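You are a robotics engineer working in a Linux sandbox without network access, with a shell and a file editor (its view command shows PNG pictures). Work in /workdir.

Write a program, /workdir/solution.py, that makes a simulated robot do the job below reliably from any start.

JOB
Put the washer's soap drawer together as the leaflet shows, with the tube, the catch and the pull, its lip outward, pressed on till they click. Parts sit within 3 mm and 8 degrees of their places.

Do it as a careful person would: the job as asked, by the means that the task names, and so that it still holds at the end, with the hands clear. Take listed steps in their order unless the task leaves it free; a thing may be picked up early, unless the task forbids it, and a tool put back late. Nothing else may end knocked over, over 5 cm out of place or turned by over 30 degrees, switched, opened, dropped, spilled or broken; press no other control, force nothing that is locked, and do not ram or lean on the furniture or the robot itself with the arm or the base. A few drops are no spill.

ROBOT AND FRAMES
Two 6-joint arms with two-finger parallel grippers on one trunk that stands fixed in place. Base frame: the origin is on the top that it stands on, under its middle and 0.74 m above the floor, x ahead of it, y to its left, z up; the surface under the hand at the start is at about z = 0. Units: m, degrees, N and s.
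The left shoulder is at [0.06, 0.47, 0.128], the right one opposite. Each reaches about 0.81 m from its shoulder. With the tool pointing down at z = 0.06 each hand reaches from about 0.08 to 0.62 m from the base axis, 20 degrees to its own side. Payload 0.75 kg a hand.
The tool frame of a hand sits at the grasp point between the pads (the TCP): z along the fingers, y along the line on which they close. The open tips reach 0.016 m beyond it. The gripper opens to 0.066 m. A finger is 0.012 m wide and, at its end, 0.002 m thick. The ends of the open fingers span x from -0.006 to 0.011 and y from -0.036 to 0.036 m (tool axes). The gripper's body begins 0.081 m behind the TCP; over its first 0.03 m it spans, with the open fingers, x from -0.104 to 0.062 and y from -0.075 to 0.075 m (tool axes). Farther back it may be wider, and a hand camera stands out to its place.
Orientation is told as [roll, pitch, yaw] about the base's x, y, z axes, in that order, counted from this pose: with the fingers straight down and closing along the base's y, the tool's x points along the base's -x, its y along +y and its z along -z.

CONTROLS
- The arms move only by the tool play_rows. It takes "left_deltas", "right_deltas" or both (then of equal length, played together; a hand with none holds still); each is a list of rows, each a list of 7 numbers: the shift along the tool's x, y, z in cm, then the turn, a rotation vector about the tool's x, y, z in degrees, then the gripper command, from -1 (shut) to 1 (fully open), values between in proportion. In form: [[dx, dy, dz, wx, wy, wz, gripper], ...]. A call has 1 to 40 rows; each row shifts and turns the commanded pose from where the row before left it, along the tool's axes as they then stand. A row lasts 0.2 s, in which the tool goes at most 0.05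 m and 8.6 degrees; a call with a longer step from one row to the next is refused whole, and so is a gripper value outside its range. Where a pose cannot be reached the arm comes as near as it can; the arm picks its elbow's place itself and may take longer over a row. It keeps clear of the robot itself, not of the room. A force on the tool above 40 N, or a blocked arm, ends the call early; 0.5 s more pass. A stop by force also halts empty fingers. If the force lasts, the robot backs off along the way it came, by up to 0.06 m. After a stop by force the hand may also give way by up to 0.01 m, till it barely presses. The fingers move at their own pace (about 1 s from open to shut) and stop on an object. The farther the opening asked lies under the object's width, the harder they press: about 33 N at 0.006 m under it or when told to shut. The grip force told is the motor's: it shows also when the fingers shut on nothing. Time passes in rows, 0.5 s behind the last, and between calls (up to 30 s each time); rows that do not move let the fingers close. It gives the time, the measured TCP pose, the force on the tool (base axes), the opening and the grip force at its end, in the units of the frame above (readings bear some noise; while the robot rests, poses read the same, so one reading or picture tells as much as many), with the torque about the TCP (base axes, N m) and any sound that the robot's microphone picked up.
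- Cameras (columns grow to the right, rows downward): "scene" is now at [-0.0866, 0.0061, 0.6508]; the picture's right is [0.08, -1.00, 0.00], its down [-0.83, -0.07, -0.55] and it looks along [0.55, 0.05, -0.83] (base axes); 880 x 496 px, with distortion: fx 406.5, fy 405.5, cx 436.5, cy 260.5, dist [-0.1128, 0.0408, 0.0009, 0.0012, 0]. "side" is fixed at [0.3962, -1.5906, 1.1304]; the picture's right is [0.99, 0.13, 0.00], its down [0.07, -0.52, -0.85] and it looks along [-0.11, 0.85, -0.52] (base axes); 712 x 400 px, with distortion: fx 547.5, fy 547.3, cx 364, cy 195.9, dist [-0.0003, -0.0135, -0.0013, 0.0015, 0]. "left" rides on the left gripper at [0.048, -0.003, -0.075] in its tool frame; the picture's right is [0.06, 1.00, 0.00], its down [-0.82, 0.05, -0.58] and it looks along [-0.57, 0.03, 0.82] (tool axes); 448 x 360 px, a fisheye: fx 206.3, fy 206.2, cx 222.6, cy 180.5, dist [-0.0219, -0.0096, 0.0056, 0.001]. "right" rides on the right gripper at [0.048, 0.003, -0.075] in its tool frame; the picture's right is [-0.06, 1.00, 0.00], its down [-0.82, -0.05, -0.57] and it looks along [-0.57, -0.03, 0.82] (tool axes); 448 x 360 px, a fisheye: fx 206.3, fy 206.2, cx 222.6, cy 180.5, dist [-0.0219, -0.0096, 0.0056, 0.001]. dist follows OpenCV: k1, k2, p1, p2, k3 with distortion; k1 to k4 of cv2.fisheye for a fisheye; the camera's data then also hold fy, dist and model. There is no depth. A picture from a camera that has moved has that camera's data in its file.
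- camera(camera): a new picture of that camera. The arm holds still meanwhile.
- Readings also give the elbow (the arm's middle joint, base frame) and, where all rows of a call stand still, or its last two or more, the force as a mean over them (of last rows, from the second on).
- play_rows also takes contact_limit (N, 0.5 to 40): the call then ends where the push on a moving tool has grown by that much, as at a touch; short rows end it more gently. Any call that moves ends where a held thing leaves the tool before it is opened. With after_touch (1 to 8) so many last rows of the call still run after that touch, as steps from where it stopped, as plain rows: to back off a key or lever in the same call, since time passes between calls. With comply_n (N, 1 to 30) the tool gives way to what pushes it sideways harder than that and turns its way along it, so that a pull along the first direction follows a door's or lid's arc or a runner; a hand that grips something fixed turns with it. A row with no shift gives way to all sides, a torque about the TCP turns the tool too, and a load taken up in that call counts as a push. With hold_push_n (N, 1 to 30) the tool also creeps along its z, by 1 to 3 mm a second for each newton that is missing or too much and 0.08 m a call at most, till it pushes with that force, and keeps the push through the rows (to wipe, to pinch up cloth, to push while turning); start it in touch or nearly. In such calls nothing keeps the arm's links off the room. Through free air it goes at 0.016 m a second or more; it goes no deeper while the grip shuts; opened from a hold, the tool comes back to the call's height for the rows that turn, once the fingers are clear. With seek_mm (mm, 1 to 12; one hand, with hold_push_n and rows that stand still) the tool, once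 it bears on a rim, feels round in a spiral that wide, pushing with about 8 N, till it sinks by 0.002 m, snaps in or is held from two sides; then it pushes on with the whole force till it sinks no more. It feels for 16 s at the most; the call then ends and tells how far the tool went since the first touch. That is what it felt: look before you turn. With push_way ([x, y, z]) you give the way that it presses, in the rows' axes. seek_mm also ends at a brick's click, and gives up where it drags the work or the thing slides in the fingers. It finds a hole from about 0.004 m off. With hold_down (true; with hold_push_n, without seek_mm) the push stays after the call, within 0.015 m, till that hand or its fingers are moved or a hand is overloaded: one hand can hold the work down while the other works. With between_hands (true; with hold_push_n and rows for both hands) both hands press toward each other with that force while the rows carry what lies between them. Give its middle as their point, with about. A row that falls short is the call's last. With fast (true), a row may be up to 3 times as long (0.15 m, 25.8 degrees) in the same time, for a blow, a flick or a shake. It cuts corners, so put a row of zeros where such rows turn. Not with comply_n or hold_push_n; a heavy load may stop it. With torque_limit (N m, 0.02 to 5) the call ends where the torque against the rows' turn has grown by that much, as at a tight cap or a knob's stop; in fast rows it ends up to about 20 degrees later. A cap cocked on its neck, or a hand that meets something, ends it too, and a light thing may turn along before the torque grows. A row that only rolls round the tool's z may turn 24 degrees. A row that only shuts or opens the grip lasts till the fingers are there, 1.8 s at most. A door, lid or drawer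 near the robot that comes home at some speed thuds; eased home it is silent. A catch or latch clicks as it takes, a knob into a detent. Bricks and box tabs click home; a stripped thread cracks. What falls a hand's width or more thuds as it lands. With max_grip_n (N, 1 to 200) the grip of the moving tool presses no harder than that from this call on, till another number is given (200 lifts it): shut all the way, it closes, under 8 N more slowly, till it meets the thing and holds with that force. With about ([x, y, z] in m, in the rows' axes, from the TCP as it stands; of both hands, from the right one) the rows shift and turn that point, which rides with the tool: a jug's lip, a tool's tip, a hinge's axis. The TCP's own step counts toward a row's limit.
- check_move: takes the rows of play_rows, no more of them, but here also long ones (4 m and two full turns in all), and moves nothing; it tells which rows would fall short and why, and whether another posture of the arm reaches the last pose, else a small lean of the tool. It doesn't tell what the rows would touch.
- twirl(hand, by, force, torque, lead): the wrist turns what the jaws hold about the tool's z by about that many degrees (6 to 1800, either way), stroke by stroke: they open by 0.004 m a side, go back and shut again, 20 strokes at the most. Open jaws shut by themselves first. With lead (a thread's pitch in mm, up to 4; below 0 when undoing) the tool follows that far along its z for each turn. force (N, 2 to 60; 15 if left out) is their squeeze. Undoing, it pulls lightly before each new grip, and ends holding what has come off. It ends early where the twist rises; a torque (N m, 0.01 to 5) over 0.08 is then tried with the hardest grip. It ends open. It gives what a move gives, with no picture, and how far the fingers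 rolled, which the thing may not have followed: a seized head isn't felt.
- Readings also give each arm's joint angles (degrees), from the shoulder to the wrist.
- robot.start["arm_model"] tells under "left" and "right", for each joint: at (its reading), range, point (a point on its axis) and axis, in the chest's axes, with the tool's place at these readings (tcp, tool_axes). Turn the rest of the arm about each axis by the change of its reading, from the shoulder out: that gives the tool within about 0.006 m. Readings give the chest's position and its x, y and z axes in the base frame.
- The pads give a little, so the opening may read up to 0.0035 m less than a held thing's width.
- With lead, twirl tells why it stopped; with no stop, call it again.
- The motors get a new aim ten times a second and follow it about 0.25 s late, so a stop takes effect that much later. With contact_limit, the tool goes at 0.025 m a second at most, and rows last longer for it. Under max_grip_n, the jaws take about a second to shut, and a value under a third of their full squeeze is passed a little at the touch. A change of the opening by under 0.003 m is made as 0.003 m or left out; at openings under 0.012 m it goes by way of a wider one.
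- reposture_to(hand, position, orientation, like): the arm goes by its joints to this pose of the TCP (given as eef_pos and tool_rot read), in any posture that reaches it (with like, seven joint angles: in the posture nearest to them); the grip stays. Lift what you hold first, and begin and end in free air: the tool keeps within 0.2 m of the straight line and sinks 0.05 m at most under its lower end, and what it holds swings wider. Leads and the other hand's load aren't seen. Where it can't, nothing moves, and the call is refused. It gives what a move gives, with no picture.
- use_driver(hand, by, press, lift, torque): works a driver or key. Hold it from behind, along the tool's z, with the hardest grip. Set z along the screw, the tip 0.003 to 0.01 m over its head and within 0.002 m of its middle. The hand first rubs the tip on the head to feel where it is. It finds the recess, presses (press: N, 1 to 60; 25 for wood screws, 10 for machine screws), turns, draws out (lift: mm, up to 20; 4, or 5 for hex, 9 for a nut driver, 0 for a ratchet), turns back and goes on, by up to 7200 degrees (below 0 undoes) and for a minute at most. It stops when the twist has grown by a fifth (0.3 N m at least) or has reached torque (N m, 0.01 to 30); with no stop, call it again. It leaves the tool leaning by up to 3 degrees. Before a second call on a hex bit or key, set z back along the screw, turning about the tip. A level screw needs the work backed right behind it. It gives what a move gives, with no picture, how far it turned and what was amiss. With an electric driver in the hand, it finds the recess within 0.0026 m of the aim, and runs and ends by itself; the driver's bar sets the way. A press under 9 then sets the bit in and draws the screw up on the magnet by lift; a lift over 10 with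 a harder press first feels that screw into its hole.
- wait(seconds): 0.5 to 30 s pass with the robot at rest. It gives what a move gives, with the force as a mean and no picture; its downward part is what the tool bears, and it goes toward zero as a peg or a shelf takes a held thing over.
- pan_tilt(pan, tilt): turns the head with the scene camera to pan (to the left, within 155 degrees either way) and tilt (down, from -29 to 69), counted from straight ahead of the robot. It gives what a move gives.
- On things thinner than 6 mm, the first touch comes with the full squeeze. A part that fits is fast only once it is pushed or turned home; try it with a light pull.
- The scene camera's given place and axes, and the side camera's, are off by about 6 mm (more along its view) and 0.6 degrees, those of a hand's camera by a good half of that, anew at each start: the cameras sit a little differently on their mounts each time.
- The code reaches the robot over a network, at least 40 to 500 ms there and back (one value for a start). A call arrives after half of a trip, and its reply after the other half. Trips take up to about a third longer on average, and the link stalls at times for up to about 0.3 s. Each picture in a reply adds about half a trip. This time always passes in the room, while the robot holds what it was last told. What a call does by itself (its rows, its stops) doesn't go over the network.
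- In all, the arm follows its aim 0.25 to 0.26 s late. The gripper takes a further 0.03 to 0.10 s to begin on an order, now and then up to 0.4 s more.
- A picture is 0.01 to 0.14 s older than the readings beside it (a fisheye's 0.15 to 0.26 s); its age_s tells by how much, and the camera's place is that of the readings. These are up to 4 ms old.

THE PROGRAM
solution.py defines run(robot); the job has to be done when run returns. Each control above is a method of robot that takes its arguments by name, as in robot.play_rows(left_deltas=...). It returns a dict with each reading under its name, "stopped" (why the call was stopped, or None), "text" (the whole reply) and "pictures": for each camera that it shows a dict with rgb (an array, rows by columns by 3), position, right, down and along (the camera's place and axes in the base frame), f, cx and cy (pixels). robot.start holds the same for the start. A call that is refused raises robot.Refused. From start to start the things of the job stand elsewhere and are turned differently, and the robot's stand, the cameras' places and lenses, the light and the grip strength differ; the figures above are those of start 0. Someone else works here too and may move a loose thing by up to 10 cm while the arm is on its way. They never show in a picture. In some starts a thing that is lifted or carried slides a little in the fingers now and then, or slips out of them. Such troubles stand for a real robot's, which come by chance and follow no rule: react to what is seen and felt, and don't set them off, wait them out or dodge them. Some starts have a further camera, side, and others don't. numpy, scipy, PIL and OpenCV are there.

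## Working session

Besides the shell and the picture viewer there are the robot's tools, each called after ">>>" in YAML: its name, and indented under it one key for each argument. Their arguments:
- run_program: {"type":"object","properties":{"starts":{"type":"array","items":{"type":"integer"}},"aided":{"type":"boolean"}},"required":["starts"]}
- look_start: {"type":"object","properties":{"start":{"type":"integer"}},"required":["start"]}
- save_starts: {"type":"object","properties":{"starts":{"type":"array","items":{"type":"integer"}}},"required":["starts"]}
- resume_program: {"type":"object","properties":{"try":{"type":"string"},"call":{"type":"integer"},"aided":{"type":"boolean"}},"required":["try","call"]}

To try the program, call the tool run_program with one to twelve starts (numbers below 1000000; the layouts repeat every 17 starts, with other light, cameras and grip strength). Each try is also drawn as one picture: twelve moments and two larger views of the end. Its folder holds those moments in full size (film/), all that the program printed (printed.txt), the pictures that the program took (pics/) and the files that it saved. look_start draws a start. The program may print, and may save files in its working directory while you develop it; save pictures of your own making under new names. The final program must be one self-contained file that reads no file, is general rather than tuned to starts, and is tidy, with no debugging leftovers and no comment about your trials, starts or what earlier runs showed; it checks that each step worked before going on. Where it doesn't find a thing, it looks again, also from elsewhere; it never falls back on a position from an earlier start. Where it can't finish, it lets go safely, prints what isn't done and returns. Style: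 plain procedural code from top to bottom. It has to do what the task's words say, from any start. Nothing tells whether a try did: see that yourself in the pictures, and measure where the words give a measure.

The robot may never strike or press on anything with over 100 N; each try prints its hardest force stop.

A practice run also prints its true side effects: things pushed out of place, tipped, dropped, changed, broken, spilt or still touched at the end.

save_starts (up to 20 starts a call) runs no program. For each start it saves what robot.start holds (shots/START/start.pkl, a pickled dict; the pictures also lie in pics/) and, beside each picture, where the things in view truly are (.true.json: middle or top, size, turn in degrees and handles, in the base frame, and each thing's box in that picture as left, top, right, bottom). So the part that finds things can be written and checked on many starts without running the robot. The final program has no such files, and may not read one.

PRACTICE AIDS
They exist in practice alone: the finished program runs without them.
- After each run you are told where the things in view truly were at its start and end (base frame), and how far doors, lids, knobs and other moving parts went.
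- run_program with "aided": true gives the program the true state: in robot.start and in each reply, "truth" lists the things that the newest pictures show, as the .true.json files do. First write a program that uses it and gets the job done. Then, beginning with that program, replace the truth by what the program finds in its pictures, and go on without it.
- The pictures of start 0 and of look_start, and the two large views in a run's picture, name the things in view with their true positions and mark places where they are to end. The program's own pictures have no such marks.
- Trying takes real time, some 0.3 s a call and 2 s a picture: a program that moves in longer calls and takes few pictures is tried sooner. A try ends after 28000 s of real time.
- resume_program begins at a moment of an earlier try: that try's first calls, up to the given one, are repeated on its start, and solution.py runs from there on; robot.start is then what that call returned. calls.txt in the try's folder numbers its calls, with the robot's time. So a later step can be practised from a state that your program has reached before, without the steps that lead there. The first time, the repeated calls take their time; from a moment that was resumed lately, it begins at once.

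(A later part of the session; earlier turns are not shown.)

```bash
cd /workdir; cat src/c_vision.py
```

```text
# ---------------------------------------------------------------- pictures

# Log red/green and log blue/green ratios, counted from those of a colourless thing.
MAT_TINT = np.array([-0.20, -0.20])
TINTS = dict(blue=(-0.65, 0.6), teal=(-1.15, -0.07), yellow=(0.22, -1.27), red=(1.4, -0.1), wood=(0.36, -0.36))


def picture_pose(picture):
    pose = shift(*picture['position'])
    pose[:3, :3] = Rotation.from_matrix(np.c_[picture['right'], picture['down'], picture['along']]).as_matrix()
    return pose


def make_view(picture, pose):
    """A picture with its camera's pose, its colours measured against the mat, and a mask of usable pixels."""
    rgb = picture['rgb'].astype(np.float32)
    logs = np.log(cv2.GaussianBlur(rgb, (0, 0), 0.9) + 10)
    tint = logs[..., [0, 2]] - logs[..., 1:2]
    greenish = ((tint < -0.09) & (tint > -0.5)).all(2)
    mat = np.median(tint[greenish], 0) if greenish.sum() > 1500 else np.array([-0.19, -0.29])
    rows, columns = np.indices(rgb.shape[:2])
    free = np.zeros(rgb.shape[:2], np.uint8)
    free[4:-4, 4:-4] = 1
    if picture['model'] == 'fisheye':
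        free[np.hypot(columns - picture['cx'], rows - picture['cy']) > 212] = 0
    return SimpleNamespace(lens=picture, pose=pose, free=free, rgb=cv2.GaussianBlur(rgb, (0, 0), 0.6),
                           tint=(tint - mat + MAT_TINT).astype(np.float32), maps={})


def colour_map(view, colour):
    """How surely each pixel has this colour, from 0 to 1; 'any' is whatever isn't mat."""
    if colour not in view.maps:
        if colour == 'any':
            sure = np.linalg.norm(view.tint - MAT_TINT, axis=2) / 0.14 - 0.5
        elif colour == 'plain':
            sure = 1.5 - np.linalg.norm(view.tint, axis=2) / 0.14
        elif colour == 'black':
            mat, light = 1.001 - colour_map(view, 'any'), view.rgb.mean(2)
            shade = light * cv2.blur(mat, (61, 61)) / cv2.blur(mat * light, (61, 61)).clip(1e-3)
            sure = np.maximum(colour_map(view, 'plain'), 3 - 5 * shade)
        else:
            a, b = unit(np.array(TINTS[colour]))
            sure = (view.tint @ [a, b] - 1.6 * np.abs(view.tint @ [-b, a])) / (0.3 * np.hypot(*TINTS[colour]))
        view.maps[colour] = sure.clip(0, 1).astype(np.float32)
    return view.maps[colour]


def project(view, points):
    x, y, z = np.moveaxis(apply(inv(view.pose), points), -1, 0)
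    lens, k = view.lens, view.lens['dist']
    if lens['model'] == 'fisheye':
        radius = np.hypot(x, y) + 1e-12
        angle = np.arctan2(radius, z)
        gain = angle * np.polyval([k[3], k[2], k[1], k[0], 1], angle ** 2) / radius
        u, v = x * gain, y * gain
    else:
        x, y = x / z.clip(MM), y / z.clip(MM)
        square = x * x + y * y
        gain = np.polyval([k[4], k[1], k[0], 1], square)
        u = x * gain + 2 * k[2] * x * y + k[3] * (square + 2 * x * x)
        v = y * gain + 2 * k[3] * x * y + k[2] * (square + 2 * y * y)
    return np.stack([lens['f'] * u + lens['cx'], lens['fy'] * v + lens['cy']], -1)


def sample(image, pixels, smooth=cv2.INTER_LINEAR):
    flat = pixels.reshape(-1, 2).astype(np.float32)
    table = np.resize(flat, (len(flat) // 1000 + 1, 1000, 2))
    values = cv2.remap(image, table, None, smooth).reshape(table.size // 2, -1)
    return values[:len(flat)].reshape(pixels.shape[:-1] + image.shape[2:])


def silhouette(view, shape, pose, margin=0):
    mask = np.zeros_like(view.free)
    for wire in shape.wires:
        pixels = project(view, apply(pose, wire)).clip(-3000, 3000).round().astype(np.int32)
        cv2.fillConvexPoly(mask, cv2.convexHull(pixels), 1)
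    return cv2.dilate(mask, cv2.getStructuringElement(cv2.MORPH_ELLIPSE, (2 * margin + 1,) * 2))


def without(view, things, margin=3):
    """The same view with these (shape, pose) pairs masked out."""
    free = view.free.copy()
    for shape, pose in things:
        free[silhouette(view, shape, pose, margin) > 0] = 0
    return SimpleNamespace(**{**vars(view), 'free': free})


def seen_edges(view, shape, pose, kind, screens=()):
    """Visible edge points with their picture normals, which point off the face that shows.

    kind is 'outline' (against the background), 'rim' (of high top faces) or 'all'.
    """
    eye = (inv(pose) @ view.pose)[:3, 3]
    slant = (unit(eye - shape.point)[:, None] * shape.normal).sum(2)
    facing = slant > 0
    contour = facing[:, 0] != facing[:, 1]
    crease = (slant > 0.1).all(1) & ((shape.normal[:, 0] * shape.normal[:, 1]).sum(1) < 0.8)
    face = np.where(contour, facing[:, 1], shape.normal[:, 1, 2] > shape.normal[:, 0, 2]).astype(int)
    index = np.arange(len(face))
    keep = contour if kind == 'outline' else contour | crease
    if kind == 'rim':
        keep = keep & (shape.normal[index, face, 2] > 0.9) & (shape.point[:, 2] > 39 * MM)
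    index = index[keep]
    inward = shape.inward[index, face[index]]
    if kind == 'outline':
        hidden = blocks_sight(shape, eye, shape.point[index] + 0.7 * MM * unit(shape.normal[index].sum(1)), 9.0)
    else:
        hidden = blocks_sight(shape, eye, shape.point[index] + 0.2 * MM * shape.normal[index].sum(1))
    points = apply(pose, shape.point[index])
    for screen, screen_pose in screens:
        hidden |= blocks_sight(screen, (inv(screen_pose) @ view.pose)[:3, 3], apply(inv(screen_pose), points), 0.99)
    index, inward, points = index[~hidden], inward[~hidden], points[~hidden]
    pixels = project(view, points)
    along = project(view, points + shape.along[index] @ pose[:3, :3].T) - pixels
    normal = unit(along[:, ::-1] * [-1, 1])
    normal *= -np.sign(((project(view, points + 0.1 * MM * inward @ pose[:3, :3].T) - pixels) * normal).sum(1))[:, None]
    return SimpleNamespace(point=points, pixel=pixels, normal=normal, length=np.linalg.norm(along, axis=1),
                           contour=contour[index], free=sample(view.free, pixels, cv2.INTER_NEAREST) > 0)


def edge_offsets(image, edges, reach, sign=0):
    """Offset and strength of the best edge within reach pixels; sign 1 wants a brighter inside, -1 a darker."""
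    steps = np.arange(-reach - 1, reach + 1.01, 0.5)
    line = edges.pixel[:, None] + steps[:, None] * edges.normal[:, None]
    aside = (edges.normal[:, ::-1] * [-1.2, 1.2])[:, None]
    profile = np.atleast_3d(sum(sample(image, line + k * aside, cv2.INTER_CUBIC) for k in (-1, 0, 1)) / 3)
    drop = profile[:, :-2] - profile[:, 2:]
    slope = np.where(sign * drop.sum(2) < 0, 0, np.linalg.norm(drop, axis=2))
    before, here, after, steps = slope[:, :-2], slope[:, 1:-1], slope[:, 2:], steps[2:-2]
    peaks = np.where((here >= before) & (here > after), here * np.exp(-(steps / reach) ** 2), 0)
    best = np.arange(len(peaks)), peaks.argmax(1)
    bend = np.minimum(before[best] - 2 * here[best] + after[best], -1e-6)
    offset = steps[best[1]] + (0.25 * (before[best] - after[best]) / bend).clip(-0.5, 0.5)
    return offset, np.where(peaks[best] > 0, here[best], 0)


def pixel_rates(view, points):
    """Pixels per metre of each point's motion along the three axes."""
    pixels = project(view, points)
    return np.stack([project(view, points + 1e-5 * axis) - pixels for axis in np.eye(3)], 1) * 1e5


def solve_change(rates, offsets, weights, reach, doubt, so_far):
    """A robust least-squares step, held back by the doubt about each of its six numbers."""
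    change, prior = np.zeros(6), 1 / np.square(doubt)
    for _ in range(5):
        trust = weights / (1 + ((offsets - rates @ change) / max(reach / 3, 0.5)) ** 2) ** 2
        change = np.linalg.solve((rates.T * trust) @ rates + np.diag(prior), (rates.T * trust) @ offsets - prior * so_far)
    return change


def evidence(view, name):
    """Which edges of a thing to go by, in what image, and whether their inside has to be the brighter."""
    return ('rim', view.rgb[..., [0, 2]].mean(2), 1) if name == 'body' else ('all', view.rgb, 0)


def fit_shape(views, name, pose, doubt, reaches, anchor=None, screens=(), coarse=0):
    """Moves the shape onto its edges in the views; the first `coarse` rounds go by its colour alone.

    doubt is in mm and degrees along the anchor's axes. Returns the pose and the share of edges found.
    """
    shape = SHAPES[name]
    anchor = shift(*apply(pose, shape.middle)) if anchor is None else anchor
    doubt = np.array(doubt) * np.repeat([MM, DEG], 3)
    total, start, found = np.zeros(6), pose, 0.0
    for number, reach in enumerate(reaches):
        rows = []
        for view in views:
            by_colour = 'outline', colour_map(view, COLOURS[name]) * 60, 1
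            kind, image, sign = by_colour if number < coarse else evidence(view, name)
            edges = seen_edges(view, shape, pose, kind, screens)
            if edges.free.sum() < 8:
                continue
            offset, strength = edge_offsets(image, edges, reach, sign)
            rate = (pixel_rates(view, edges.point) * edges.normal[:, None]).sum(2) @ anchor[:3, :3]
            length = edges.length * edges.free * np.where(edges.contour | (kind == 'rim'), 1, 0.4)
            rows.append(np.c_[rate, np.cross(apply(inv(anchor), edges.point), rate), offset, strength, length])
        if not rows:
            return pose, 0.0
        rows = np.vstack(rows)
        rates, (offset, strength, length) = rows[:, :6], rows[:, 6:].T
        change = solve_change(rates, offset, 0.6 * length * (strength / 14).clip(0, 1) ** 2, reach, doubt, total)
        total += change
        pose = anchor @ twist(total) @ inv(anchor) @ start
        found = np.average((np.abs(offset - rates @ change) < 1.2) & (strength > 4), weights=length + 1e-9)
    return pose, found


def moved_edges(view, edges, moves, count):
    """About `count` of the edge points under each shift, with their normals and their shares of the whole."""
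    some = slice(None, None, max(1, len(edges.point) // count))
    pixels = edges.pixel[some] + np.einsum('ma,nak->mnk', moves, pixel_rates(view, edges.point[some]))
    weight = edges.length[some] * sample(view.free, pixels, cv2.INTER_NEAREST)
    return pixels, edges.normal[some], weight / (0.7 * weight.sum(1, keepdims=True) + 0.3 * edges.length[some].sum())


def outline_match(view, name, pose, moves, screens=()):
    """For each shift of the pose, how well the outline parts the thing's colour from its surroundings."""
    edges = seen_edges(view, SHAPES[name], pose, 'outline', screens)
    if len(edges.point) < 6:
        return np.zeros(len(moves))
    pixels, normal, share = moved_edges(view, edges, moves, 60)
    step = normal * np.clip(np.sqrt(edges.length.sum()) / 6, 1.5, 4)
    own = colour_map(view, COLOURS[name])
    contrast = (sample(own, pixels - step) - 0.75 * sample(own, pixels + step)
                - 0.25 * sample(colour_map(view, 'any'), pixels + step))
    return (contrast * share).sum(1)


def edge_match(view, name, pose, moves, screens=()):
    """For each shift of the pose, how much of the thing's edges lies on steps in the picture."""
    kind, image, sign = evidence(view, name)
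    edges = seen_edges(view, SHAPES[name], pose, kind, screens)
    if len(edges.point) < 6:
        return np.zeros(len(moves))
    pixels, normal, share = moved_edges(view, edges, moves, 160)
    drop = sample(image, pixels - 1.3 * normal) - sample(image, pixels + 1.3 * normal)
    return (np.tanh((drop if sign else np.linalg.norm(drop, axis=2)) / 35) * share).sum(1)


def grid(span, step):
    """Level shifts of up to span either way."""
    ticks = np.arange(-round(span / step), round(span / step) + 1) * step
    return np.array([[x, y, 0] for x in ticks for y in ticks])


def best_of(matches):
    """The (score, pose) pair with the highest score."""
    return max(matches, key=lambda match: match[0])


def search(view, name, poses, moves, screens=(), match=outline_match):
    """The best match among the poses under any of the shifts, as (score, pose)."""
    scores = [match(view, name, pose, moves, screens) for pose in poses]
    return best_of((score.max(), shift(*moves[score.argmax()]) @ pose) for score, pose in zip(scores, poses))
```

```bash
cd /workdir; cat src/d_motion.py
```

```text
# ---------------------------------------------------------------- arms

# Joints: waist, shoulder, elbow, forearm roll, wrist pitch, wrist roll.
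UPPER_ARM, FOREARM, WRIST = 0.3059, 0.3, 0.1997
LIMITS = np.array([[-170, -85, 14, -165, 12, -168], [170, 78, 158, 165, 120, 168]]) * DEG
FRICTION = np.array([0.2, 0.52, 0.45, 0.15, 0.1, 0.2]) * DEG
STIFFNESS = np.array([43, 265, 227, 10.4, 37.5, 10.4])
FULL_OPENING = 0.066
DOWN = turn('y', 180)
TOOL_AXES = np.array([[0, 0, 1, 0], [0, 1, 0, 0], [-1, 0, 0, 0], [0, 0, 0, 1.0]])

# robot: the controls; arms: what is known of each arm; places: where each thing is. Of the parts, seen: those looked
# at from near by; known: those of which it is clear which way round they are; strayed: dropped, and so in any
# posture; fitted: put into the body; clicked: heard to click; done: checked in their seats.
# missed: tool poses at which a grip failed; absent: (name, place) where a thing was looked for in vain.
job = SimpleNamespace()


class Setback(Exception):
    """A step didn't work, and has to be begun again from a new look."""


def tool_from_joints(arm, joints):
    waist, shoulder, elbow, roll, pitch, spin = joints / DEG
    return (shift(*arm.shoulder) @ turn('z', waist) @ turn('y', shoulder - 90) @ shift(UPPER_ARM) @ turn('y', elbow)
            @ shift(FOREARM) @ turn('x', roll) @ turn('y', pitch) @ turn('x', spin) @ shift(WRIST) @ TOOL_AXES)


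def joints_from_tool(arm, pose):
    """The elbow-up joint angles for a pose; beyond its reach the arm is given as straight."""
    x, y, z = pose[:3, 3] - WRIST * pose[:3, 2] - arm.shoulder
    elbow = np.arccos(np.clip((x * x + y * y + z * z - UPPER_ARM ** 2 - FOREARM ** 2) / (2 * UPPER_ARM * FOREARM), -1, 1))
    waist = np.arctan2(y, x)
    shoulder = np.arctan2(np.hypot(x, y), z) - np.arctan2(FOREARM * np.sin(elbow), UPPER_ARM + FOREARM * np.cos(elbow))
    hand = (turn('z', waist / DEG) @ turn('y', (shoulder + elbow) / DEG - 90)).T @ rotation_of(pose) @ TOOL_AXES.T
    return np.array([waist, shoulder, elbow, np.arctan2(hand[1, 0], -hand[2, 0]),
                     np.arccos(hand[0, 0].clip(-1, 1)), np.arctan2(hand[0, 1], hand[0, 2])])


def true_tool(arm, joints=None):
    """Where the tool really is at these joint readings, by default the present ones."""
    return arm.base @ tool_from_joints(arm, (arm.joints if joints is None else joints) + arm.offsets) @ arm.flange


def joints_for(arm, pose):
    return joints_from_tool(arm, inv(arm.base) @ pose @ inv(arm.flange)) - arm.offsets


def joint_margin(arm, pose):
    """Degrees left to the nearest joint limit; negative where the pose is out of reach."""
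    joints = joints_for(arm, pose)
    return min((joints - LIMITS[0]).min(), (LIMITS[1] - joints).min()) / DEG


def take_readings(reply):
    for arm in job.arms.values():
        angles = Rotation.from_euler('xyz', reply[arm.name + '_tool_rot'], degrees=True).as_rotvec()
        arm.reading = twist([*reply[arm.name + '_eef_pos'], *angles]) @ DOWN
        arm.joints = joints_from_tool(arm, arm.reading)
        arm.width = reply[arm.name + '_gripper_width']
        arm.force = np.array(reply[arm.name + '_ft_force'])


def listen(arm, reply):
    """Notes a click, or a clip coming loose, for the clip that is nearest to this hand."""
    sounds = str(reply.get('heard'))
    if 'snap' in sounds or 'pop' in sounds:
        name = min(CLICKING, key=lambda clip: gap(seat_of(clip), true_tool(arm))[0])
        if sounds.rfind('snap') > sounds.rfind('pop'):
            job.clicked.add(name)
        else:
            job.clicked.discard(name)
            job.done.discard(name)


def wake_up(robot):
    vars(job).update(robot=robot, arms={}, places={}, seen=set(), known=set(), strayed=set(), fitted=[],
                     clicked=set(), done=set(), missed=[], absent=[])
    for name, side in zip(HANDS, (1, -1)):
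        job.arms[name] = SimpleNamespace(
            name=name, side=side, shoulder=np.array([0.06, 0.47 * side, 0.128]), grip=1.0, load=None, hold=None,
            gripped=0.0, calibrated=False, base=np.eye(4), flange=np.eye(4), offsets=np.zeros(6), sag=np.zeros(6))
    take_readings(robot.start)
    for arm in job.arms.values():
        arm.command = arm.reading
        arm.mount = inv(arm.reading) @ picture_pose(robot.start['pictures'][arm.name])


def play(arm, commands):
    """Sends joint commands, a row for each, and keeps track of the commanded pose."""
    rows = []
    for joints in commands:
        start, end = arm.command, tool_from_joints(arm, joints)
        distance, angle = gap(start, end)
        count = int(max(distance / 0.047, angle / 8.2)) + 1
        for step in range(count):
            pose = between(start, end, (step + 1) / count)
            change = untwist(inv(arm.command) @ pose)
            rows.append([*(change[:3] * 100).tolist(), *(change[3:] / DEG).tolist(), float(arm.grip)])
            arm.command = pose
    for first in range(0, len(rows), 40):
        reply = job.robot.play_rows(**{arm.name + '_deltas': rows[first:first + 40]})
        take_readings(reply)
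        listen(arm, reply)
        if reply['stopped']:
            arm.command = arm.reading
            raise Setback(reply['stopped'])


def commanded(arm):
    return joints_from_tool(arm, arm.command)


def follow(arm, path, rest=0):
    """Takes the joints along a path, leading each by its friction so that they all start together."""
    path = np.array(path)
    way = np.clip(np.diff(np.vstack([arm.joints, path]), axis=0) / (0.03 * DEG), -1, 1)
    commands = list(path + arm.sag + FRICTION * way)
    play(arm, commands + commands[-1:] * rest)


def eased(count):
    return (1 - np.cos(np.pi * np.arange(1, count + 1) / count)) / 4 + np.arange(1, count + 1) / (2 * count)


def straight(arm, pose, step=8 * MM, rest=0):
    start = true_tool(arm)
    distance, angle = gap(start, pose)
    count = int(max(distance / step, angle / 3)) + 1
    follow(arm, [joints_for(arm, between(start, pose, share)) for share in eased(count)], rest)


def wrist_rates(arm):
    """How the wrist shifts with waist, shoulder and elbow, a column for each."""
    wrists = [apply(tool_from_joints(arm, arm.joints + change), [0, 0, -WRIST]) for change in 1e-4 * np.eye(7, 6, -1)[:4]]
    return (wrists[1:] - wrists[0]).T * 1e4


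def nudge(arm, move):
    """Shifts the commanded pose without turning it, which keeps the joints' friction as it is."""
    start = arm.command
    play(arm, [joints_from_tool(arm, shift(*move * share) @ start) for share in (0.5, 1)])


def miss_of(arm, pose, tip):
    return apply(pose, tip) - apply(true_tool(arm), tip)


def creep(arm, pose, tip, drop):
    """A small step down that steers the tool's point `tip` toward the pose without turning a joint back."""
    rates = wrist_rates(arm)
    turns = np.linalg.solve(rates, [*miss_of(arm, pose, tip)[:2] * 0.65, -drop])
    turns[0] -= 0.025 * DEG
    turns[1:] = turns[1:].clip(0) * drop / abs(rates[2, 1:] @ turns[1:].clip(0))
    nudge(arm, rates @ turns)


def run_up(arm, pose, height):
    """Comes to this height over the pose with waist, shoulder and elbow all turning forward."""
    rates = wrist_rates(arm)
    above = shift(*-unit(rates.T).T @ [1.2 * MM, height / 2, height / 2]) @ pose
    goal = joints_for(arm, above)
    swing = goal - joints_for(arm, shift(*-rates @ np.array([0.6, 0.7, 0.8]) * DEG) @ above)
    follow(arm, [goal - swing * share for share in (1.1, 1, 0.8, 0.6, 0.4, 0.2, 0)], 1)
    error = goal - arm.joints
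    arm.sag += error - 0.4 * error.clip(-0.4 * DEG, 0.4 * DEG)
    note('run up', error / DEG)  #DBG


def settle(arm, pose, tolerance, tries=4, tip=(0, 0, 0.016)):
    """Comes down on a pose from above, again and again till the tool's point `tip` is within tolerance."""
    for _ in range(tries):
        run_up(arm, pose, 9 * MM)
        trace = [miss_of(arm, pose, tip)]  #DBG
        for _ in range(8):
            miss = miss_of(arm, pose, tip)
            if miss[2] > -1.2 * MM or np.hypot(*miss[:2]) > 2.5 * MM - 0.3 * miss[2]:
                break
            creep(arm, pose, tip, np.clip(-miss[2] / 2, 1.5 * MM, 3 * MM))
            trace.append(miss_of(arm, pose, tip))  #DBG
        note('settle', *[(turn('z', -arm.joints[0] / DEG)[:3, :3] @ t / MM).round(1) for t in trace])  #DBG
        if np.hypot(*miss[:2]) < tolerance:
            break


def lower(arm, pose, tip, step):
    """Goes on down to the pose, unless the tool lags as if it bore on something; gives the height that is left."""
    left, lag, free = -miss_of(arm, pose, tip)[2], 0.0, arm.force[2]
    while left > 0.5 * MM and lag < (3 if arm.force[2] > free + 9 else 5) * MM:
        drop = np.clip(left, 2 * MM, step)
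        creep(arm, pose, tip, drop)
        before, left = left, -miss_of(arm, pose, tip)[2]
        lag = max(0.0, lag + drop - (before - left))
        note('lower', miss_of(arm, pose, tip) / MM, lag / MM, arm.force)  #DBG
    return left


def press(arm, tip, most, enough):
    """Presses straight down, harder and harder, till enough() holds, the push is `most` newtons or the tool slides."""
    heights = np.array([apply(tool_from_joints(arm, arm.joints + change), tip)[2] for change in 1e-4 * np.eye(7, 6, -1)])
    lead_per_newton = (heights[0] - heights[1:]) * 1e4 / STIFFNESS
    start, before = commanded(arm), true_tool(arm)
    for push in np.arange(2.5, most + 1, 2.5):
        if enough() or arm.force[2] > 34 or miss_of(arm, before, tip)[2] > 9 * MM:
            break
        play(arm, [start + push * lead_per_newton] * 2)
        note('press', push, -miss_of(arm, before, tip) / MM, gap(before, true_tool(arm))[1], arm.force)  #DBG
    play(arm, [commanded(arm) + share * (arm.joints + arm.sag - commanded(arm)) for share in (0.4, 0.8, 1, 1)])
    note('eased', -miss_of(arm, before, tip) / MM, gap(before, true_tool(arm))[1], arm.force)  #DBG


def set_opening(arm, opening):
    arm.grip = np.clip(2 * opening / FULL_OPENING - 1, -1, 1)
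    play(arm, [commanded(arm)])


def fingers_at(pose, opening):
    return [(FINGERS[side], pose @ shift(y=side * opening / 2)) for side in (-1, 1)]


def load_of(arm, pose):
    return [(SHAPES[arm.load], pose @ arm.hold)] if arm.load else []


def obstacles(*but):
    return [(STAND, np.eye(4))] + [(SHAPES[name], pose) for name, pose in job.places.items() if name not in but]


def clearance(moving, fixed, enough=30 * MM):
    """The least distance between two lists of (shape, pose) pairs, up to `enough`."""
    least = enough
    for shape, pose in moving:
        corners = apply(pose, shape.corners)
        for other, other_pose in fixed:
            others = apply(other_pose, other.corners)
            if np.maximum(corners.min(0) - others.max(0), others.min(0) - corners.max(0)).max() < least:
                seen_from_other = inv(other_pose) @ pose
                least = min(least, distance_to(other, apply(seen_from_other, shape.point)).min(),
                            distance_to(shape, apply(inv(seen_from_other), other.point)).min())
    return least


def hand_at(pose, opening):
    return fingers_at(pose, opening) + [(PALM, pose)]


def lowest(things):
    return min(apply(pose, shape.corners)[:, 2].min() for shape, pose in things)


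def room_for(arm, pose):
    """The room that the hand and its load have at a pose."""
    moving = hand_at(pose, arm.width) + load_of(arm, pose)
    return min(lowest(moving), clearance(moving, obstacles(arm.load)))


def raised(arm, joints, height, radius):
    """Joints with the wrist at least this high and at most this far out, and the hand turned as before."""
    pose = tool_from_joints(arm, joints)
    out = pose[:3, 3] - WRIST * pose[:3, 2] - arm.shoulder
    rise = max(0.0, height - pose[2, 3])
    radius = min(radius, np.sqrt(max(0.585 ** 2 - (out[2] + rise) ** 2, 0.04)))
    pull_in = min(0.0, radius / np.hypot(*out[:2]) - 1)
    return np.clip(joints_from_tool(arm, shift(*(out[:2] * pull_in), rise) @ pose), *LIMITS)


def travel(arm, pose, rest=0):
    """Goes to a pose by the lowest way that keeps clear of everything."""
    goal = joints_for(arm, pose)
    wanted = min(20 * MM, room_for(arm, true_tool(arm)) - 2 * MM, room_for(arm, pose) - 2 * MM)
    best = None
    for height, radius in ((0, 1), (0.1, 1), (0.14, 1), (0.18, 1), (0.18, 0.42), (0.24, 0.33)):
        stops = [arm.joints, raised(arm, arm.joints, height, radius), raised(arm, goal, height, radius), goal]
        path = []
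        for start, end in zip(stops, stops[1:]):
            distance, angle = gap(tool_from_joints(arm, start), tool_from_joints(arm, end))
            count = int(np.ceil(max(distance / 0.028, angle / 6, np.abs(end - start).max() / (6 * DEG)) - 0.02))
            path += [start + (end - start) * share for share in eased(count)] if count else []
        path.append(goal)
        room = min(room_for(arm, true_tool(arm, joints)) for joints in path)
        if best is None or room > best[0] + MM:
            best = (room, path)
        if room >= wanted:
            break
    note('travel', arm.name, pose[:3, 3] / MM, 'room', best[0] / MM, wanted / MM, height, len(best[1]))  #DBG
    follow(arm, best[1], rest)
    arm.sag += 0.5 * (goal - arm.joints)


def park(arm):
    pose = shift(0.2, 0.44 * arm.side, 0.24) @ DOWN
    if gap(true_tool(arm), pose)[0] > 0.03:
        travel(arm, pose)


def make_way_for(arm):
    for other in job.arms.values():
        if other is not arm:
            park(other)
```

```bash
cd /workdir; cat src/e_finding.py src/f_calibration.py
```

```text
# ---------------------------------------------------------------- finding things

UPRIGHT, ON_SIDE = np.eye(4), turn('x', 90)
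RESTS = dict(body=[UPRIGHT], holder=[UPRIGHT], front=[UPRIGHT], cup=[UPRIGHT], cover=[UPRIGHT], cap=[UPRIGHT],
             catch=[ON_SIDE, UPRIGHT], pull=[UPRIGHT], tube=[ON_SIDE, UPRIGHT])
ROUND, SQUARE, OBLONG, KEYED = range(0, 360, 30), (0, 90, 180, 270), (0, 180), (0,)
DIVIDERS = ('gate', 'divider')
HOLDER_SLOTS = [shift(0, y * MM, 5 * MM) for y in (-27, 27)]
ON_TABLE = (15, 15, 0.3, 0.1, 0.1, 15)


def resting(name, rotation):
    """The thing turned this way, lying on the table with its middle over the origin."""
    corners = apply(rotation, SHAPES[name].corners)
    return shift(*-apply(rotation, SHAPES[name].middle)[:2], -corners[:, 2].min()) @ rotation


def middle_of(name, pose=None):
    return apply(job.places[name] if pose is None else pose, SHAPES[name].middle)


def about_middle(name, pose, rotation):
    centre = shift(*middle_of(name, pose))
    return centre @ rotation @ inv(centre) @ pose


def headings(name, rest):
    reach = np.linalg.norm(apply(resting(name, rest), SHAPES[name].corners)[:, :2], axis=1).max()
    if name in ('tube', 'cap') and rest is UPRIGHT:
        return [0]
    return np.arange(0, 180, np.clip(0.55 / reach, 6, 30))


def spread_out(points, spacing):
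    """The points in their order, without those that are near an earlier one."""
    kept = []
    while len(points):
        kept.append(points[0])
        points = points[np.linalg.norm(points - points[0], axis=1) > spacing]
    return kept


def likely_spots(view, name, pose):
    """Places on the table where the picture has a patch of the thing's colour and about its size."""
    half = np.ptp(apply(pose, SHAPES[name].corners), axis=0) / 2
    x, y = np.meshgrid(np.arange(-0.1, 0.62, 2 * MM), np.arange(-0.6, 0.6, 2 * MM))
    points = np.dstack([x, y, np.full_like(x, half[2])])
    ahead = unit(points - view.pose[:3, 3]) @ view.pose[:3, 2] > 0.5
    patch = (sample(colour_map(view, COLOURS[name]) * view.free, project(view, points)) > 0.5) & ahead
    patch = cv2.morphologyEx(patch.astype(np.uint8), cv2.MORPH_CLOSE, np.ones((3, 3), np.uint8))
    depth = cv2.distanceTransform(patch, cv2.DIST_L2, 5) * 2 * MM
    narrow = min(half[:2])
    ridge = ((depth >= cv2.dilate(depth, np.ones((9, 9), np.uint8)) - 0.5 * MM)
             & (depth > (0.25 if name == 'holder' else 0.6) * narrow) & (depth < 1.3 * np.hypot(narrow, half[2]) + 3 * MM))
    points = points[ridge][np.argsort(-depth[ridge])]
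    return [spot[:2] for spot in spread_out(points[distance_to(STAND, points) > 0], 20 * MM)]


def discredit(name, pose):
    """What is taken off a match's score at a place where the thing has been looked for in vain."""
    return 0.22 * sum(other == name and np.linalg.norm(place - middle_of(name, pose)) < 0.03 for other, place in job.absent)


def scan(view, name):
    """The best match for a thing anywhere on the table, as (score, pose)."""
    matches = []
    for rest in RESTS[name]:
        pose = resting(name, rest)
        moves = grid(0.04 if name in ('holder', 'body') else 0.02, (4 if name in ('holder', 'body', 'front') else 2.5) * MM)
        for spot in likely_spots(view, name, pose):
            score, match = search(view, name, [shift(*spot) @ turn('z', angle) @ pose for angle in headings(name, rest)], moves)
            matches.append((score - discredit(name, match), match))
    if not matches:
        return 0.0, None
    pose = fit_shape([view], name, best_of(matches)[1], ON_TABLE, (4, 3, 2), coarse=3)[0]
    return outline_match(view, name, pose, np.zeros((1, 3)))[0] - discredit(name, pose), pose


def find_leaflet(view):
    poses = [shift(x, y) @ turn('z', angle) for x in (0.42, 0.5, 0.58) for y in (-0.16, -0.08, 0, 0.08, 0.16)
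             for angle in range(-114, -65, 4)]
    return search(view, 'leaflet', poses, grid(0.04, 5 * MM))[1]


def best_body_fit(view, guesses, doubt, reaches):
    """Fits the body from each (pose, coarse rounds) guess, and gives the fit with the most rim found."""
    fits = [fit_shape([view], 'body', pose, doubt, reaches, screens=with_body(pose, job.fitted), coarse=coarse)
            for pose, coarse in guesses]
    note('body fits', np.array([fit[1] for fit in fits]))  #DBG
    return max(fits, key=lambda fit: fit[1])


def with_body(pose, names):
    """The shapes and poses of these fitted parts, were the body at this pose."""
    return [(SHAPES[name], pose @ inv(job.places['body']) @ job.places[name]) for name in names]


def move_body(pose):
    for name, (_, moved) in zip(job.fitted, with_body(pose, job.fitted)):
        job.places[name] = moved
    job.places['body'] = pose


def hand_view(arm):
    reply = job.robot.camera(camera=arm.name)
    listen(arm, reply)
    picture, tool = reply['pictures'][arm.name], true_tool(arm)
    return without(make_view(picture, tool @ arm.mount), fingers_at(tool, arm.width), 2)


def refine_body(view, pose):
    """Fits the body's rim, which at the first sight also tells its front from its sides."""
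    if 'body' not in job.places:
        return best_body_fit(view, [(spun(pose, angle), 2) for angle in SQUARE], ON_TABLE, (4, 3, 2, 2))[0]
    pose = min((spun(pose, angle) for angle in SQUARE), key=lambda turned: gap(turned, job.places['body'])[1])
    return best_body_fit(view, [(pose, 2), (job.places['body'], 0)], ON_TABLE, (4, 3, 2, 2))[0]


def fill_holder(view):
    """Gives each divider that is still in the holder the slot that suits it best."""
    slots = [job.places['holder'] @ slot for slot in HOLDER_SLOTS]
    for name in DIVIDERS:
        if name not in job.fitted and name not in job.strayed:
            slots.sort(key=lambda slot: search(view, name, [slot], grid(0.006, 2 * MM))[0])
            job.places[name] = slots.pop()


def survey(view, wanted):
    """Finds the wanted things in a view of the table, big ones first, and gives the names of those it misses."""
    if 'leaflet' not in job.places:
        job.places['leaflet'] = find_leaflet(view)
    missing = list(wanted)
    for name in wanted:
        others = ['leaflet'] if name == 'body' else [other for other in job.places if other not in (*missing, *DIVIDERS)]
        if COLOURS[name] in ('yellow', 'wood'):
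            others.remove('leaflet')
        rest = without(view, [(SHAPES[other], job.places[other]) for other in others], 1)
        score, pose = scan(rest, name)
        note('scan', name, score)  #DBG
        if score < {'body': 0.5, 'holder': 0.18}.get(name, 0.35):
            continue
        missing.remove(name)
        if name == 'body':
            move_body(refine_body(rest, pose))
        else:
            job.places[name] = pose
        if name == 'holder':
            fill_holder(view)
    show(view, list(job.places.items()), 'survey')  #DBG
    return missing


def views_of_table():
    """Views from the head, turned three ways, and then from the hands, held high over the table."""
    for pan in (0, 25, -25):
        job.robot.pan_tilt(pan=pan, tilt=60)
        picture = job.robot.camera(camera='scene')['pictures']['scene']
        yield make_view(picture, picture_pose(picture))
    for arm in job.arms.values():
        for x, y in ((0.36, 0.3), (0.36, 0.08), (0.14, 0.16)):
            target = np.array([x, y * arm.side, 0])
            pose = best_look(arm, target, 0.27, bearing(target - arm.shoulder), 15, 45)
            if pose is not None:
                yield go_and_look(arm, pose)


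def look_round():
    """Parks the arms and finds every loose thing anew, looking from one place after another till all are seen."""
    for arm in job.arms.values():
        park(arm)
    job.seen.clear()
    job.known.clear()
    missing = [name for name in RESTS if name not in job.fitted]
    for view in views_of_table():
        missing = survey(view, missing)
        if not missing:
            break


# ---------------------------------------------------------------- calibration

def finger_edges(view, opening):
    """Points on the inner edges, tips and outer edges of both fingers, in the tool's frame."""
    points, along, inside = [], [], []
    for side in (-1, 1):
        corner = FINGER[0] * [1, side, 1] + [0, side * opening / 2, 0]
        for a, b, shares in ((0, 2, np.linspace(0.03, 0.8, 40)), (0, 4, np.linspace(0.15, 0.85, 8)),
                             (5, 7, np.linspace(0.03, 0.48, 25))):
            points.append(corner[a] + np.outer(shares, corner[b] - corner[a]))
            along.append(np.tile(unit(corner[b] - corner[a]), (len(shares), 1)))
            inside.append(np.tile([FINGER_X * MM, side * (opening / 2 + 4 * MM), 0], (len(shares), 1)))
    points, along, inside = np.vstack(points), np.vstack(along), np.vstack(inside)
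    pixels = project(view, points)
    normal = unit((project(view, points + MM * along) - pixels)[:, ::-1] * [-1, 1])
    normal *= -np.sign(((project(view, inside) - pixels) * normal).sum(1))[:, None]
    return SimpleNamespace(point=points, pixel=pixels, normal=normal)


def calibrate_mount(arm):
    """Finds the camera's place on the hand from where it sees the fingers at two openings."""
    shots = []
    for opening in (0.024, FULL_OPENING):
        set_opening(arm, opening)
        play(arm, [commanded(arm)])
        view = hand_view(arm)
        shots.append((view, view.rgb.max(2).clip(0, 110), arm.width))
    total, nominal = np.zeros(6), arm.mount
    anchor = place_of(nominal)
    for reach in (24, 18, 12, 8, 5, 3, 2, 2):
        rows = []
        for view, image, opening in shots:
            view.pose = arm.mount
            edges = finger_edges(view, opening)
            offset, strength = edge_offsets(image, edges, reach, -1)
            rate = (pixel_rates(view, edges.point) * edges.normal[:, None]).sum(2)
            rows.append(np.c_[rate, np.cross(edges.point - nominal[:3, 3], rate), offset, strength])
        rows = np.vstack(rows)
        total += solve_change(rows[:, :6], rows[:, 6], 0.5 * (rows[:, 7] / 25).clip(0, 1) ** 2, 1.5 * reach,
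                              np.repeat([4 * MM, 0.35 * DEG], 3), total)
        arm.mount = anchor @ inv(twist(total)) @ inv(anchor) @ nominal
    note('mount', arm.name, -total / np.repeat([MM, DEG], 3), np.median(np.abs(rows[:, 6])))  #DBG


def look_pose(arm, target, distance, yaw, tilt):
    """The tool pose that has the target this far from the camera, in the part of the picture clear of the fingers."""
    rotation = turn('z', yaw) @ turn('y', -tilt) @ DOWN
    seen_at = arm.mount[:3, 3] + distance * unit(np.array([-0.2, 0, 1]))
    return shift(*(target - apply(rotation, seen_at))) @ rotation


def best_look(arm, target, distance, yaw=None, tilt=0, spread=180):
    """A reachable, clear pose to see the target from, as near as may be to this yaw and tilt (None: the present yaw)."""
    yaw = heading(true_tool(arm) @ DOWN) if yaw is None else yaw
    options = [(abs(swing) / 40 + abs(lean) / 12 + farther / 0.03,
                look_pose(arm, target, distance + farther, yaw + swing, tilt + lean))
               for swing in range(-spread, spread + 1, 15) for lean in (0, 10, -10, 20, -20, 35) for farther in (0, 0.03, 0.07)]
    for _, pose in sorted(options, key=lambda option: option[0]):
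        if joint_margin(arm, pose) > 3 and room_for(arm, pose) > 20 * MM:
            return pose
    return None


def go_and_look(arm, pose):
    if pose is None:
        raise Setback('there is no room to look from')
    make_way_for(arm)
    travel(arm, pose, 2)
    return hand_view(arm)


def fit_calibration(arm, sightings):
    """Joint offsets and small shifts of base and flange that make the body's sightings agree."""
    def adopt(values):
        arm.offsets, arm.flange = values[:6] * DEG, twist(values[6:12] * np.repeat([MM, DEG], 3))
        arm.base = shift(*values[12:15] * MM)
        return spun(first_guess, values[15])

    def errors(values):
        body = adopt(values)
        misses = [untwist(inv(body) @ true_tool(arm, joints) @ arm.mount @ seen) for joints, seen in sightings]
        return np.r_[(np.array(misses) / np.repeat([0.4 * MM, 0.15 * DEG], 3)).ravel(), values / doubt]

    first_guess = job.places['body']
    doubt = np.array([1, 1, 1, 3, 3, 3, 0.7, 0.7, 0.7, 0.4, 0.4, 0.4, 15, 15, 1.5, 2])
    values = least_squares(errors, np.zeros(16)).x
    misses = errors(values)[:-16].reshape(-1, 6)
    note('calibration', arm.name, values, np.abs(misses).max(1))  #DBG
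    return adopt(values), np.abs(misses).max(1)


def calibrate_arm(arm):
    """Looks at the body from several sides, since the joint readings are some degrees off."""
    sightings, body, missed = [], job.places['body'], 0
    before = body
    outward = bearing(body[:3, 3] - arm.shoulder)
    for yaw, tilt in ((0, 10), (0, 35), (-60, 25), (-110, 0), (-50, -10), (50, -10), (110, 0), (60, 25)):
        pose = best_look(arm, middle_of('body', body), 0.2, outward + yaw, tilt, 45)
        if pose is None:
            continue
        view = go_and_look(arm, pose)
        match = search(view, 'body', [spun(body, angle) for angle in (-7, 0, 7)], grid(0.045, 3 * MM))[1]
        guesses = [(match, 2), (body, 0)] if sightings else [(spun(match, angle), 2) for angle in SQUARE]
        seen, found = best_body_fit(view, guesses, (20, 20, 10, 4, 4, 8), (12, 8, 5, 3, 2, 2))
        show(view, [('body', seen)], f'cal {found:.2f}')  #DBG
        if found < 0.55:
            missed += 1
            if missed > 1:
                raise Setback('the body is not where it was')
            continue
        if not sightings:
            job.places['body'] = spun(body, 90 * round((heading(seen) - heading(body)) / 90))
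        sightings.append((arm.joints, inv(view.pose) @ seen))
        body, misses = fit_calibration(arm, sightings)
        if misses.max() > 7:
            raise Setback('the sightings of the body disagree')
    job.places['body'] = body
    look_round()
    if len(sightings) < 4 or gap(job.places['body'], before)[0] > 8 * MM:
        raise Setback('the body has moved')
```

```bash
cd /workdir; cat src/g_planning.py
```

```text
# ---------------------------------------------------------------- grips and seats

def part(seat, entry, turns, pinches, free=0, pressing=0):
    """seat: its place on the body; entry: how far above that it meets its guide; turns: those that leave it the same;
    pinches: (place of the finger tips, yaws, width), the best first; free: how far it slides home by itself;
    pressing: the opening at which both finger tips bear on its top."""
    return SimpleNamespace(seat=shift(*np.array(seat) * MM), entry=entry * MM, turns=turns, pinches=pinches,
                           free=free * MM, pressing=pressing * MM)


ACROSS_Y, ACROSS_X = (0, 180), (90, 270)
DIVIDER_PINCHES = [((0, 0, 43.5), ACROSS_Y, 11.4), ((0, 0, 43.5), ACROSS_X, 29.8)]
# In the order of the leaflet.
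PARTS = dict(
    tube=part((0, 38, 4), 12, ROUND, [((0, 0, 22), ROUND, 15), ((0, 0, 27), ROUND, 15)], pressing=8),
    cap=part((0, 38, 12), 32, ROUND, [((0, 0, 24), ROUND, 24.8), ((0, 0, 31), ROUND, 24.8)]),
    cover=part((0, -45.3, 35), 9, OBLONG, [((0, 0, 8), ACROSS_X, 11.4), ((0, 0, 8), ACROSS_Y, 33.4)]),
    gate=part((-50.4, 35, 4), 40, OBLONG, DIVIDER_PINCHES),
    divider=part((50.4, -20, 4), 40, OBLONG, DIVIDER_PINCHES),
    cup=part((50.4, 52.3, 4), 40, SQUARE, [((0, 0, 42.5), SQUARE, 47)], pressing=42),
    catch=part((0, 88.5, 34), 10, OBLONG, [((0, 0, 7), ACROSS_X, 25.8), ((0, 0, 11.7), ACROSS_Y, 14.6)]),
    front=part((0, -87.6, 0), 40, KEYED, [((0, 0, 32), ACROSS_Y, 13.8)], free=15),
    pull=part((0, -87.6, 56), 7, KEYED, [((0, -2.95, 4.5), ACROSS_Y, 19.3)]),
)
CLICKING = ('tube', 'catch', 'pull')
TWO_ENDED, TWO_SIDED = ('tube', 'catch'), ('front', 'pull')
PINCH = np.array([FINGER_X, 0, 12]) * MM
TIPS = np.array([FINGER_X, 0, 16]) * MM
PLAY = 14 * MM
EASY_REACH = 0.53


def pinch_pose(tips, yaw, tilt):
    """The tool pose whose finger ends close just above this point, along the y axis turned by yaw."""
    return shift(*tips + 4 * MM * UP) @ turn('z', yaw) @ turn('y', -tilt) @ DOWN @ shift(*-PINCH)


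def grips(pinches, tilts=(0, 12, -12, 24, -24, 36)):
    """Ways to hold an upright thing, each with its width and a cost."""
    return [SimpleNamespace(pose=pinch_pose(np.array(tips) * MM, yaw, tilt), width=width * MM, up=UP,
                            cost=rank + (tilt / 14) ** 2)
            for rank, (tips, yaws, width) in enumerate(pinches) for yaw in yaws for tilt in tilts]


def strain(arm, pose):
    """A cost for working at this pose, which grows near the arm's limits, at full stretch and where a grip has failed."""
    margin = min(joint_margin(arm, shift(z=height) @ pose) for height in (0, 0.075))
    stretch = max(0.0, 48 - joints_for(arm, shift(z=0.04) @ pose)[2] / DEG)
    failures = sum(np.all(np.less(gap(pose, missed), (0.02, 20))) for missed in job.missed)
    return np.inf if margin < 4 else (stretch / 11) ** 2 + (max(0.0, 20 - margin) / 10) ** 2 + 2 * failures


def by_cost(options):
    return sorted((option for option in options if option.cost < np.inf), key=lambda option: option.cost)


def ways_to_take(pose, ways):
    """The arms and grips that reach a thing at this pose, the easiest first."""
    return by_cost(SimpleNamespace(arm=arm, grip=grip, cost=grip.cost + strain(arm, pose @ grip.pose))
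                   for arm in job.arms.values() if not arm.load for grip in ways)


def has_room(name, pose, opening, margin):
    hand = hand_at(pose, opening)
    return lowest(hand) > 1.5 * MM and clearance(hand, obstacles(name)) > margin


def seat_of(name):
    if name == 'pull' and 'front' in job.done:
        return job.places['front'] @ shift(z=56 * MM)
    return job.places['body'] @ PARTS[name].seat


def plan_fitting(name, pose):
    """The cheapest arm, grip and turn that take the part from this pose to its seat."""
    options, spec = [], PARTS[name]
    for way in ways_to_take(pose, grips(spec.pinches)):
        first_roll = joints_for(way.arm, pose @ way.grip.pose)[5]
        for angle in spec.turns:
            end = seat_of(name) @ shift(z=spec.free) @ turn('z', angle) @ way.grip.pose
            roll = joints_for(way.arm, end)[5]
            cost = way.cost + strain(way.arm, end) + abs(roll) / 4 + abs(roll - first_roll) / 8
            options.append(SimpleNamespace(arm=way.arm, grip=way.grip, angle=angle, end=end, cost=cost))
    for plan in by_cost(options):
        if (has_room(name, pose @ plan.grip.pose, plan.grip.width + PLAY, 2 * MM)
                and has_room(name, plan.end, plan.grip.width + 6 * MM, 0.5 * MM)):
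            return plan
    return None


def other_way_round(name, pose):
    """The pose with the part's two like ends or sides swapped."""
    half_turn = shift(*SHAPES[name].middle) @ turn('y' if name in TWO_ENDED else 'z', 180)
    return pose @ half_turn @ shift(*-SHAPES[name].middle)


def upward(pose):
    """Which of its own directions a resting part points up: z if it stands, -z if on its head, else it lies."""
    axis = pose[2, :3]
    return UP * np.sign(axis[2]) if abs(axis[2]) > 0.7 else unit(axis * [1, 1, 0])


def pointing_up(axis):
    """A rotation that makes this direction of a part point up."""
    return turn('y', -np.arccos(np.clip(axis[2], -1, 1)) / DEG) @ turn('z', -bearing(axis))


def slanted_grips(name, now, then, slants):
    """Grips that lean from the part's direction that points up now toward the one that will, if they lean far."""
    shape, across, turning = SHAPES[name], np.cross(now, then), slants[0] > 0
    point = shape.middle + 2 * MM * now + 0.15 * turning * np.ptp(shape.corners @ then) * then
    for slant in slants:
        ahead = -np.cos(slant * DEG) * now - np.sin(slant * DEG) * then
        for side in (1, -1):
            pose = shift(*point)
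            pose[:3, :3] = np.c_[np.cross(side * across, ahead), side * across, ahead]
            yield SimpleNamespace(pose=pose @ shift(*-PINCH), width=np.ptp(shape.corners @ across),
                                  up=then if turning else now, cost=abs(slant - slants[0]) / 10)


def turning_grips(name, pose, slants=(45, 40, 50, 35, 55)):
    """Grips that bring a part a quarter turn nearer to standing; on either end, as long as these aren't told apart."""
    now = upward(pose)
    if now[2]:
        thens = [turn('z', angle)[:3, 1] for angle in PARTS[name].turns]
    else:
        thens = [UP, -UP] if name in TWO_ENDED and name not in job.known else [UP]
    return [grip for then in thens for grip in slanted_grips(name, now, then, slants)
            if all(lowest(hand_at(resting(name, pointing_up(up)) @ grip.pose, grip.width)) > 2 * MM for up in (now, grip.up))]


def is_handy(name, pose):
    """Whether the next thing to be done with a part is easy from this pose."""
    if upward(pose)[2] < 0 and name in TWO_ENDED and name not in job.known:
        pose = other_way_round(name, pose)
    if upward(pose)[2] > 0:
        plan = plan_fitting(name, pose)
        return plan is not None and plan.cost < 6
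    return any(way.cost < 1.5 and has_room(name, pose @ way.grip.pose, way.grip.width + PLAY, 8 * MM)
               for way in ways_to_take(pose, turning_grips(name, pose)))


def free_spots(name, rest, arms):
    """Clear places on the table for a part, those near it and well within the arms' reach first."""
    spots = grid(0.4, 0.02) + [0.25, 0, 0]
    reach = np.array([np.linalg.norm(spots[:, :2] - arm.shoulder[:2], axis=1) for arm in arms])
    cost = (np.linalg.norm(spots - middle_of(name), axis=1) / 0.1
            + ((np.abs(reach - 0.35) - 0.05).clip(0) ** 2).sum(0) / 0.06 ** 2)
    room = np.min([distance_to(shape, apply(inv(pose), spots + 4 * MM * UP)) for shape, pose in obstacles(name)], 0)
    radius = np.linalg.norm(apply(rest, SHAPES[name].corners)[:, :2], axis=1).max()
    good = (room > min(radius, 0.04) + 0.045) & (spots[:, 0] > 0.06) & (spots[:, 0] < 0.45) & (reach.max(0) < 0.56)
    return spread_out(spots[good][np.argsort(cost[good])], 35 * MM)


def ways_to_set_down(name, way, arms):
    """Plans to set a part down with this arm and grip, at spots that these arms reach."""
    arm, grip = way.arm, way.grip
    rest, first_roll = resting(name, pointing_up(grip.up)), joints_for(arm, job.places[name] @ grip.pose)[5]
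    for spot in free_spots(name, rest, arms)[:8]:
        options = []
        for angle in range(0, 360, 20):
            end = shift(*spot) @ turn('z', angle) @ rest
            joints = joints_for(arm, end @ grip.pose)
            cost = strain(arm, end @ grip.pose) + abs(joints[3]) + abs(joints[5] - first_roll) / 4
            options.append(SimpleNamespace(arm=arm, grip=grip, end=end, cost=way.cost + cost))
        for plan in by_cost(options)[:6]:
            if (has_room(name, plan.end @ grip.pose, grip.width + PLAY, 10 * MM)
                    and clearance([(SHAPES[name], plan.end)], obstacles(name)) > 25 * MM):
                yield plan


def plan_moving(name, ways, handy=True):
    """An arm, a grip and a place on the table for the part; if asked, one that is handy for the next step."""
    pose = job.places[name]
    starts = [way for way in ways_to_take(pose, ways)[:24] if has_room(name, pose @ way.grip.pose, way.grip.width + PLAY, 3 * MM)]
    for way in starts[:6]:
        for arms in ([way.arm], job.arms.values()):
            for plan in ways_to_set_down(name, way, arms):
                if not handy or is_handy(name, plan.end):
                    return plan
    return None


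def plan_standing(name):
    """A move that turns a part toward standing, or else brings it where that can be done."""
    pose = job.places[name]
    plan = plan_moving(name, turning_grips(name, pose)) or plan_moving(name, turning_grips(name, pose), False)
    if plan is None or plan.cost > 6 and not is_handy(name, pose):
        return plan_moving(name, turning_grips(name, pose, (0, 12, -12))) or plan
    return plan


FOOTPRINT = make_shape([slab(78.1, 80, -5, 90), box(-85, 85, -100, -80, -5, 90), box(-13, 13, 80, 96.3, -5, 90)], 20)
WALL_PINCHES = [((x, 5, 30), ACROSS_X, 3) for x in (24.2, -24.2, 76.6, -76.6)] + [((-50, 78.5, 30), ACROSS_Y, 3)]


def overreach(name, bodies):
    """For each pose of the body, how far the part's seat is beyond easy reach of the arms that get at the part."""
    shoulders = np.array([arm.shoulder[:2] for arm in job.arms.values()])
    spans = np.linalg.norm(shoulders - middle_of(name)[:2], axis=1)
    seats = (np.array(bodies) @ PARTS[name].seat)[:, None, :2, 3]
    reach = np.linalg.norm(seats - shoulders[spans <= max(EASY_REACH, spans.min())], axis=2)
    return (reach.min(1) - EASY_REACH).clip(0)


def plan_sliding(name):
    """An arm, a grip on a wall and a clear way that bring the body nearer for this part and the ones after it."""
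    body = job.places['body']
    moves = [(move, angle) for move in grid(0.15, 0.015) for angle in range(-45, 46, 15)]
    ends = np.array([shift(*move) @ spun(body, angle) for move, angle in moves])
    costs = np.array([np.linalg.norm(move) / 0.04 + abs(angle) / 20 for move, angle in moves])
    costs += overreach(name, ends) / 0.002 + (0.21 - np.linalg.norm(ends[:, :2, 3], axis=1)).clip(0) / 0.01
    costs += sum((overreach(other, ends) / 0.012).clip(0, 2) for other in PARTS if other in job.places and other not in job.fitted)
    costs[overreach(name, ends) > max(0.0, overreach(name, [body])[0] - 0.02)] = np.inf
    others = np.vstack([apply(pose, shape.point[::2]) for shape, pose in obstacles('body', *job.fitted)])
    others = others[(others[:, 2] < 0.07) & (np.linalg.norm(others - body[:3, 3], axis=1) < 0.38)]

    def room(pose):
        return distance_to(FOOTPRINT, apply(inv(pose), others)).min(initial=1.0)

    least = min(20 * MM, room(body) - 2 * MM)
    options = by_cost(SimpleNamespace(end=end, cost=cost + max(0.0, 0.045 - room(end)) / 0.008)
                      for end, cost in zip(ends, costs) if cost < np.inf and room(end) > least)
    ways = ways_to_take(body, grips(WALL_PINCHES, (0, 12, -12, 24)))
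    ways = [way for way in ways if way.cost < 7 and has_room('body', body @ way.grip.pose, 3 * MM + PLAY, 2 * MM)]
    for option in options:
        path = [between(body, option.end, share) for share in np.linspace(0.1, 1, 10)]
        if min(map(room, path)) < min(least, 12 * MM):
            continue
        for way in ways:
            hands = [pose @ way.grip.pose for pose in path]
            if (max(strain(way.arm, hand) for hand in hands) < 4
                    and clearance([(PALM, hand) for hand in hands], obstacles('body', *job.fitted)) > 10 * MM):
                return SimpleNamespace(arm=way.arm, grip=way.grip, end=option.end)
    return None
```

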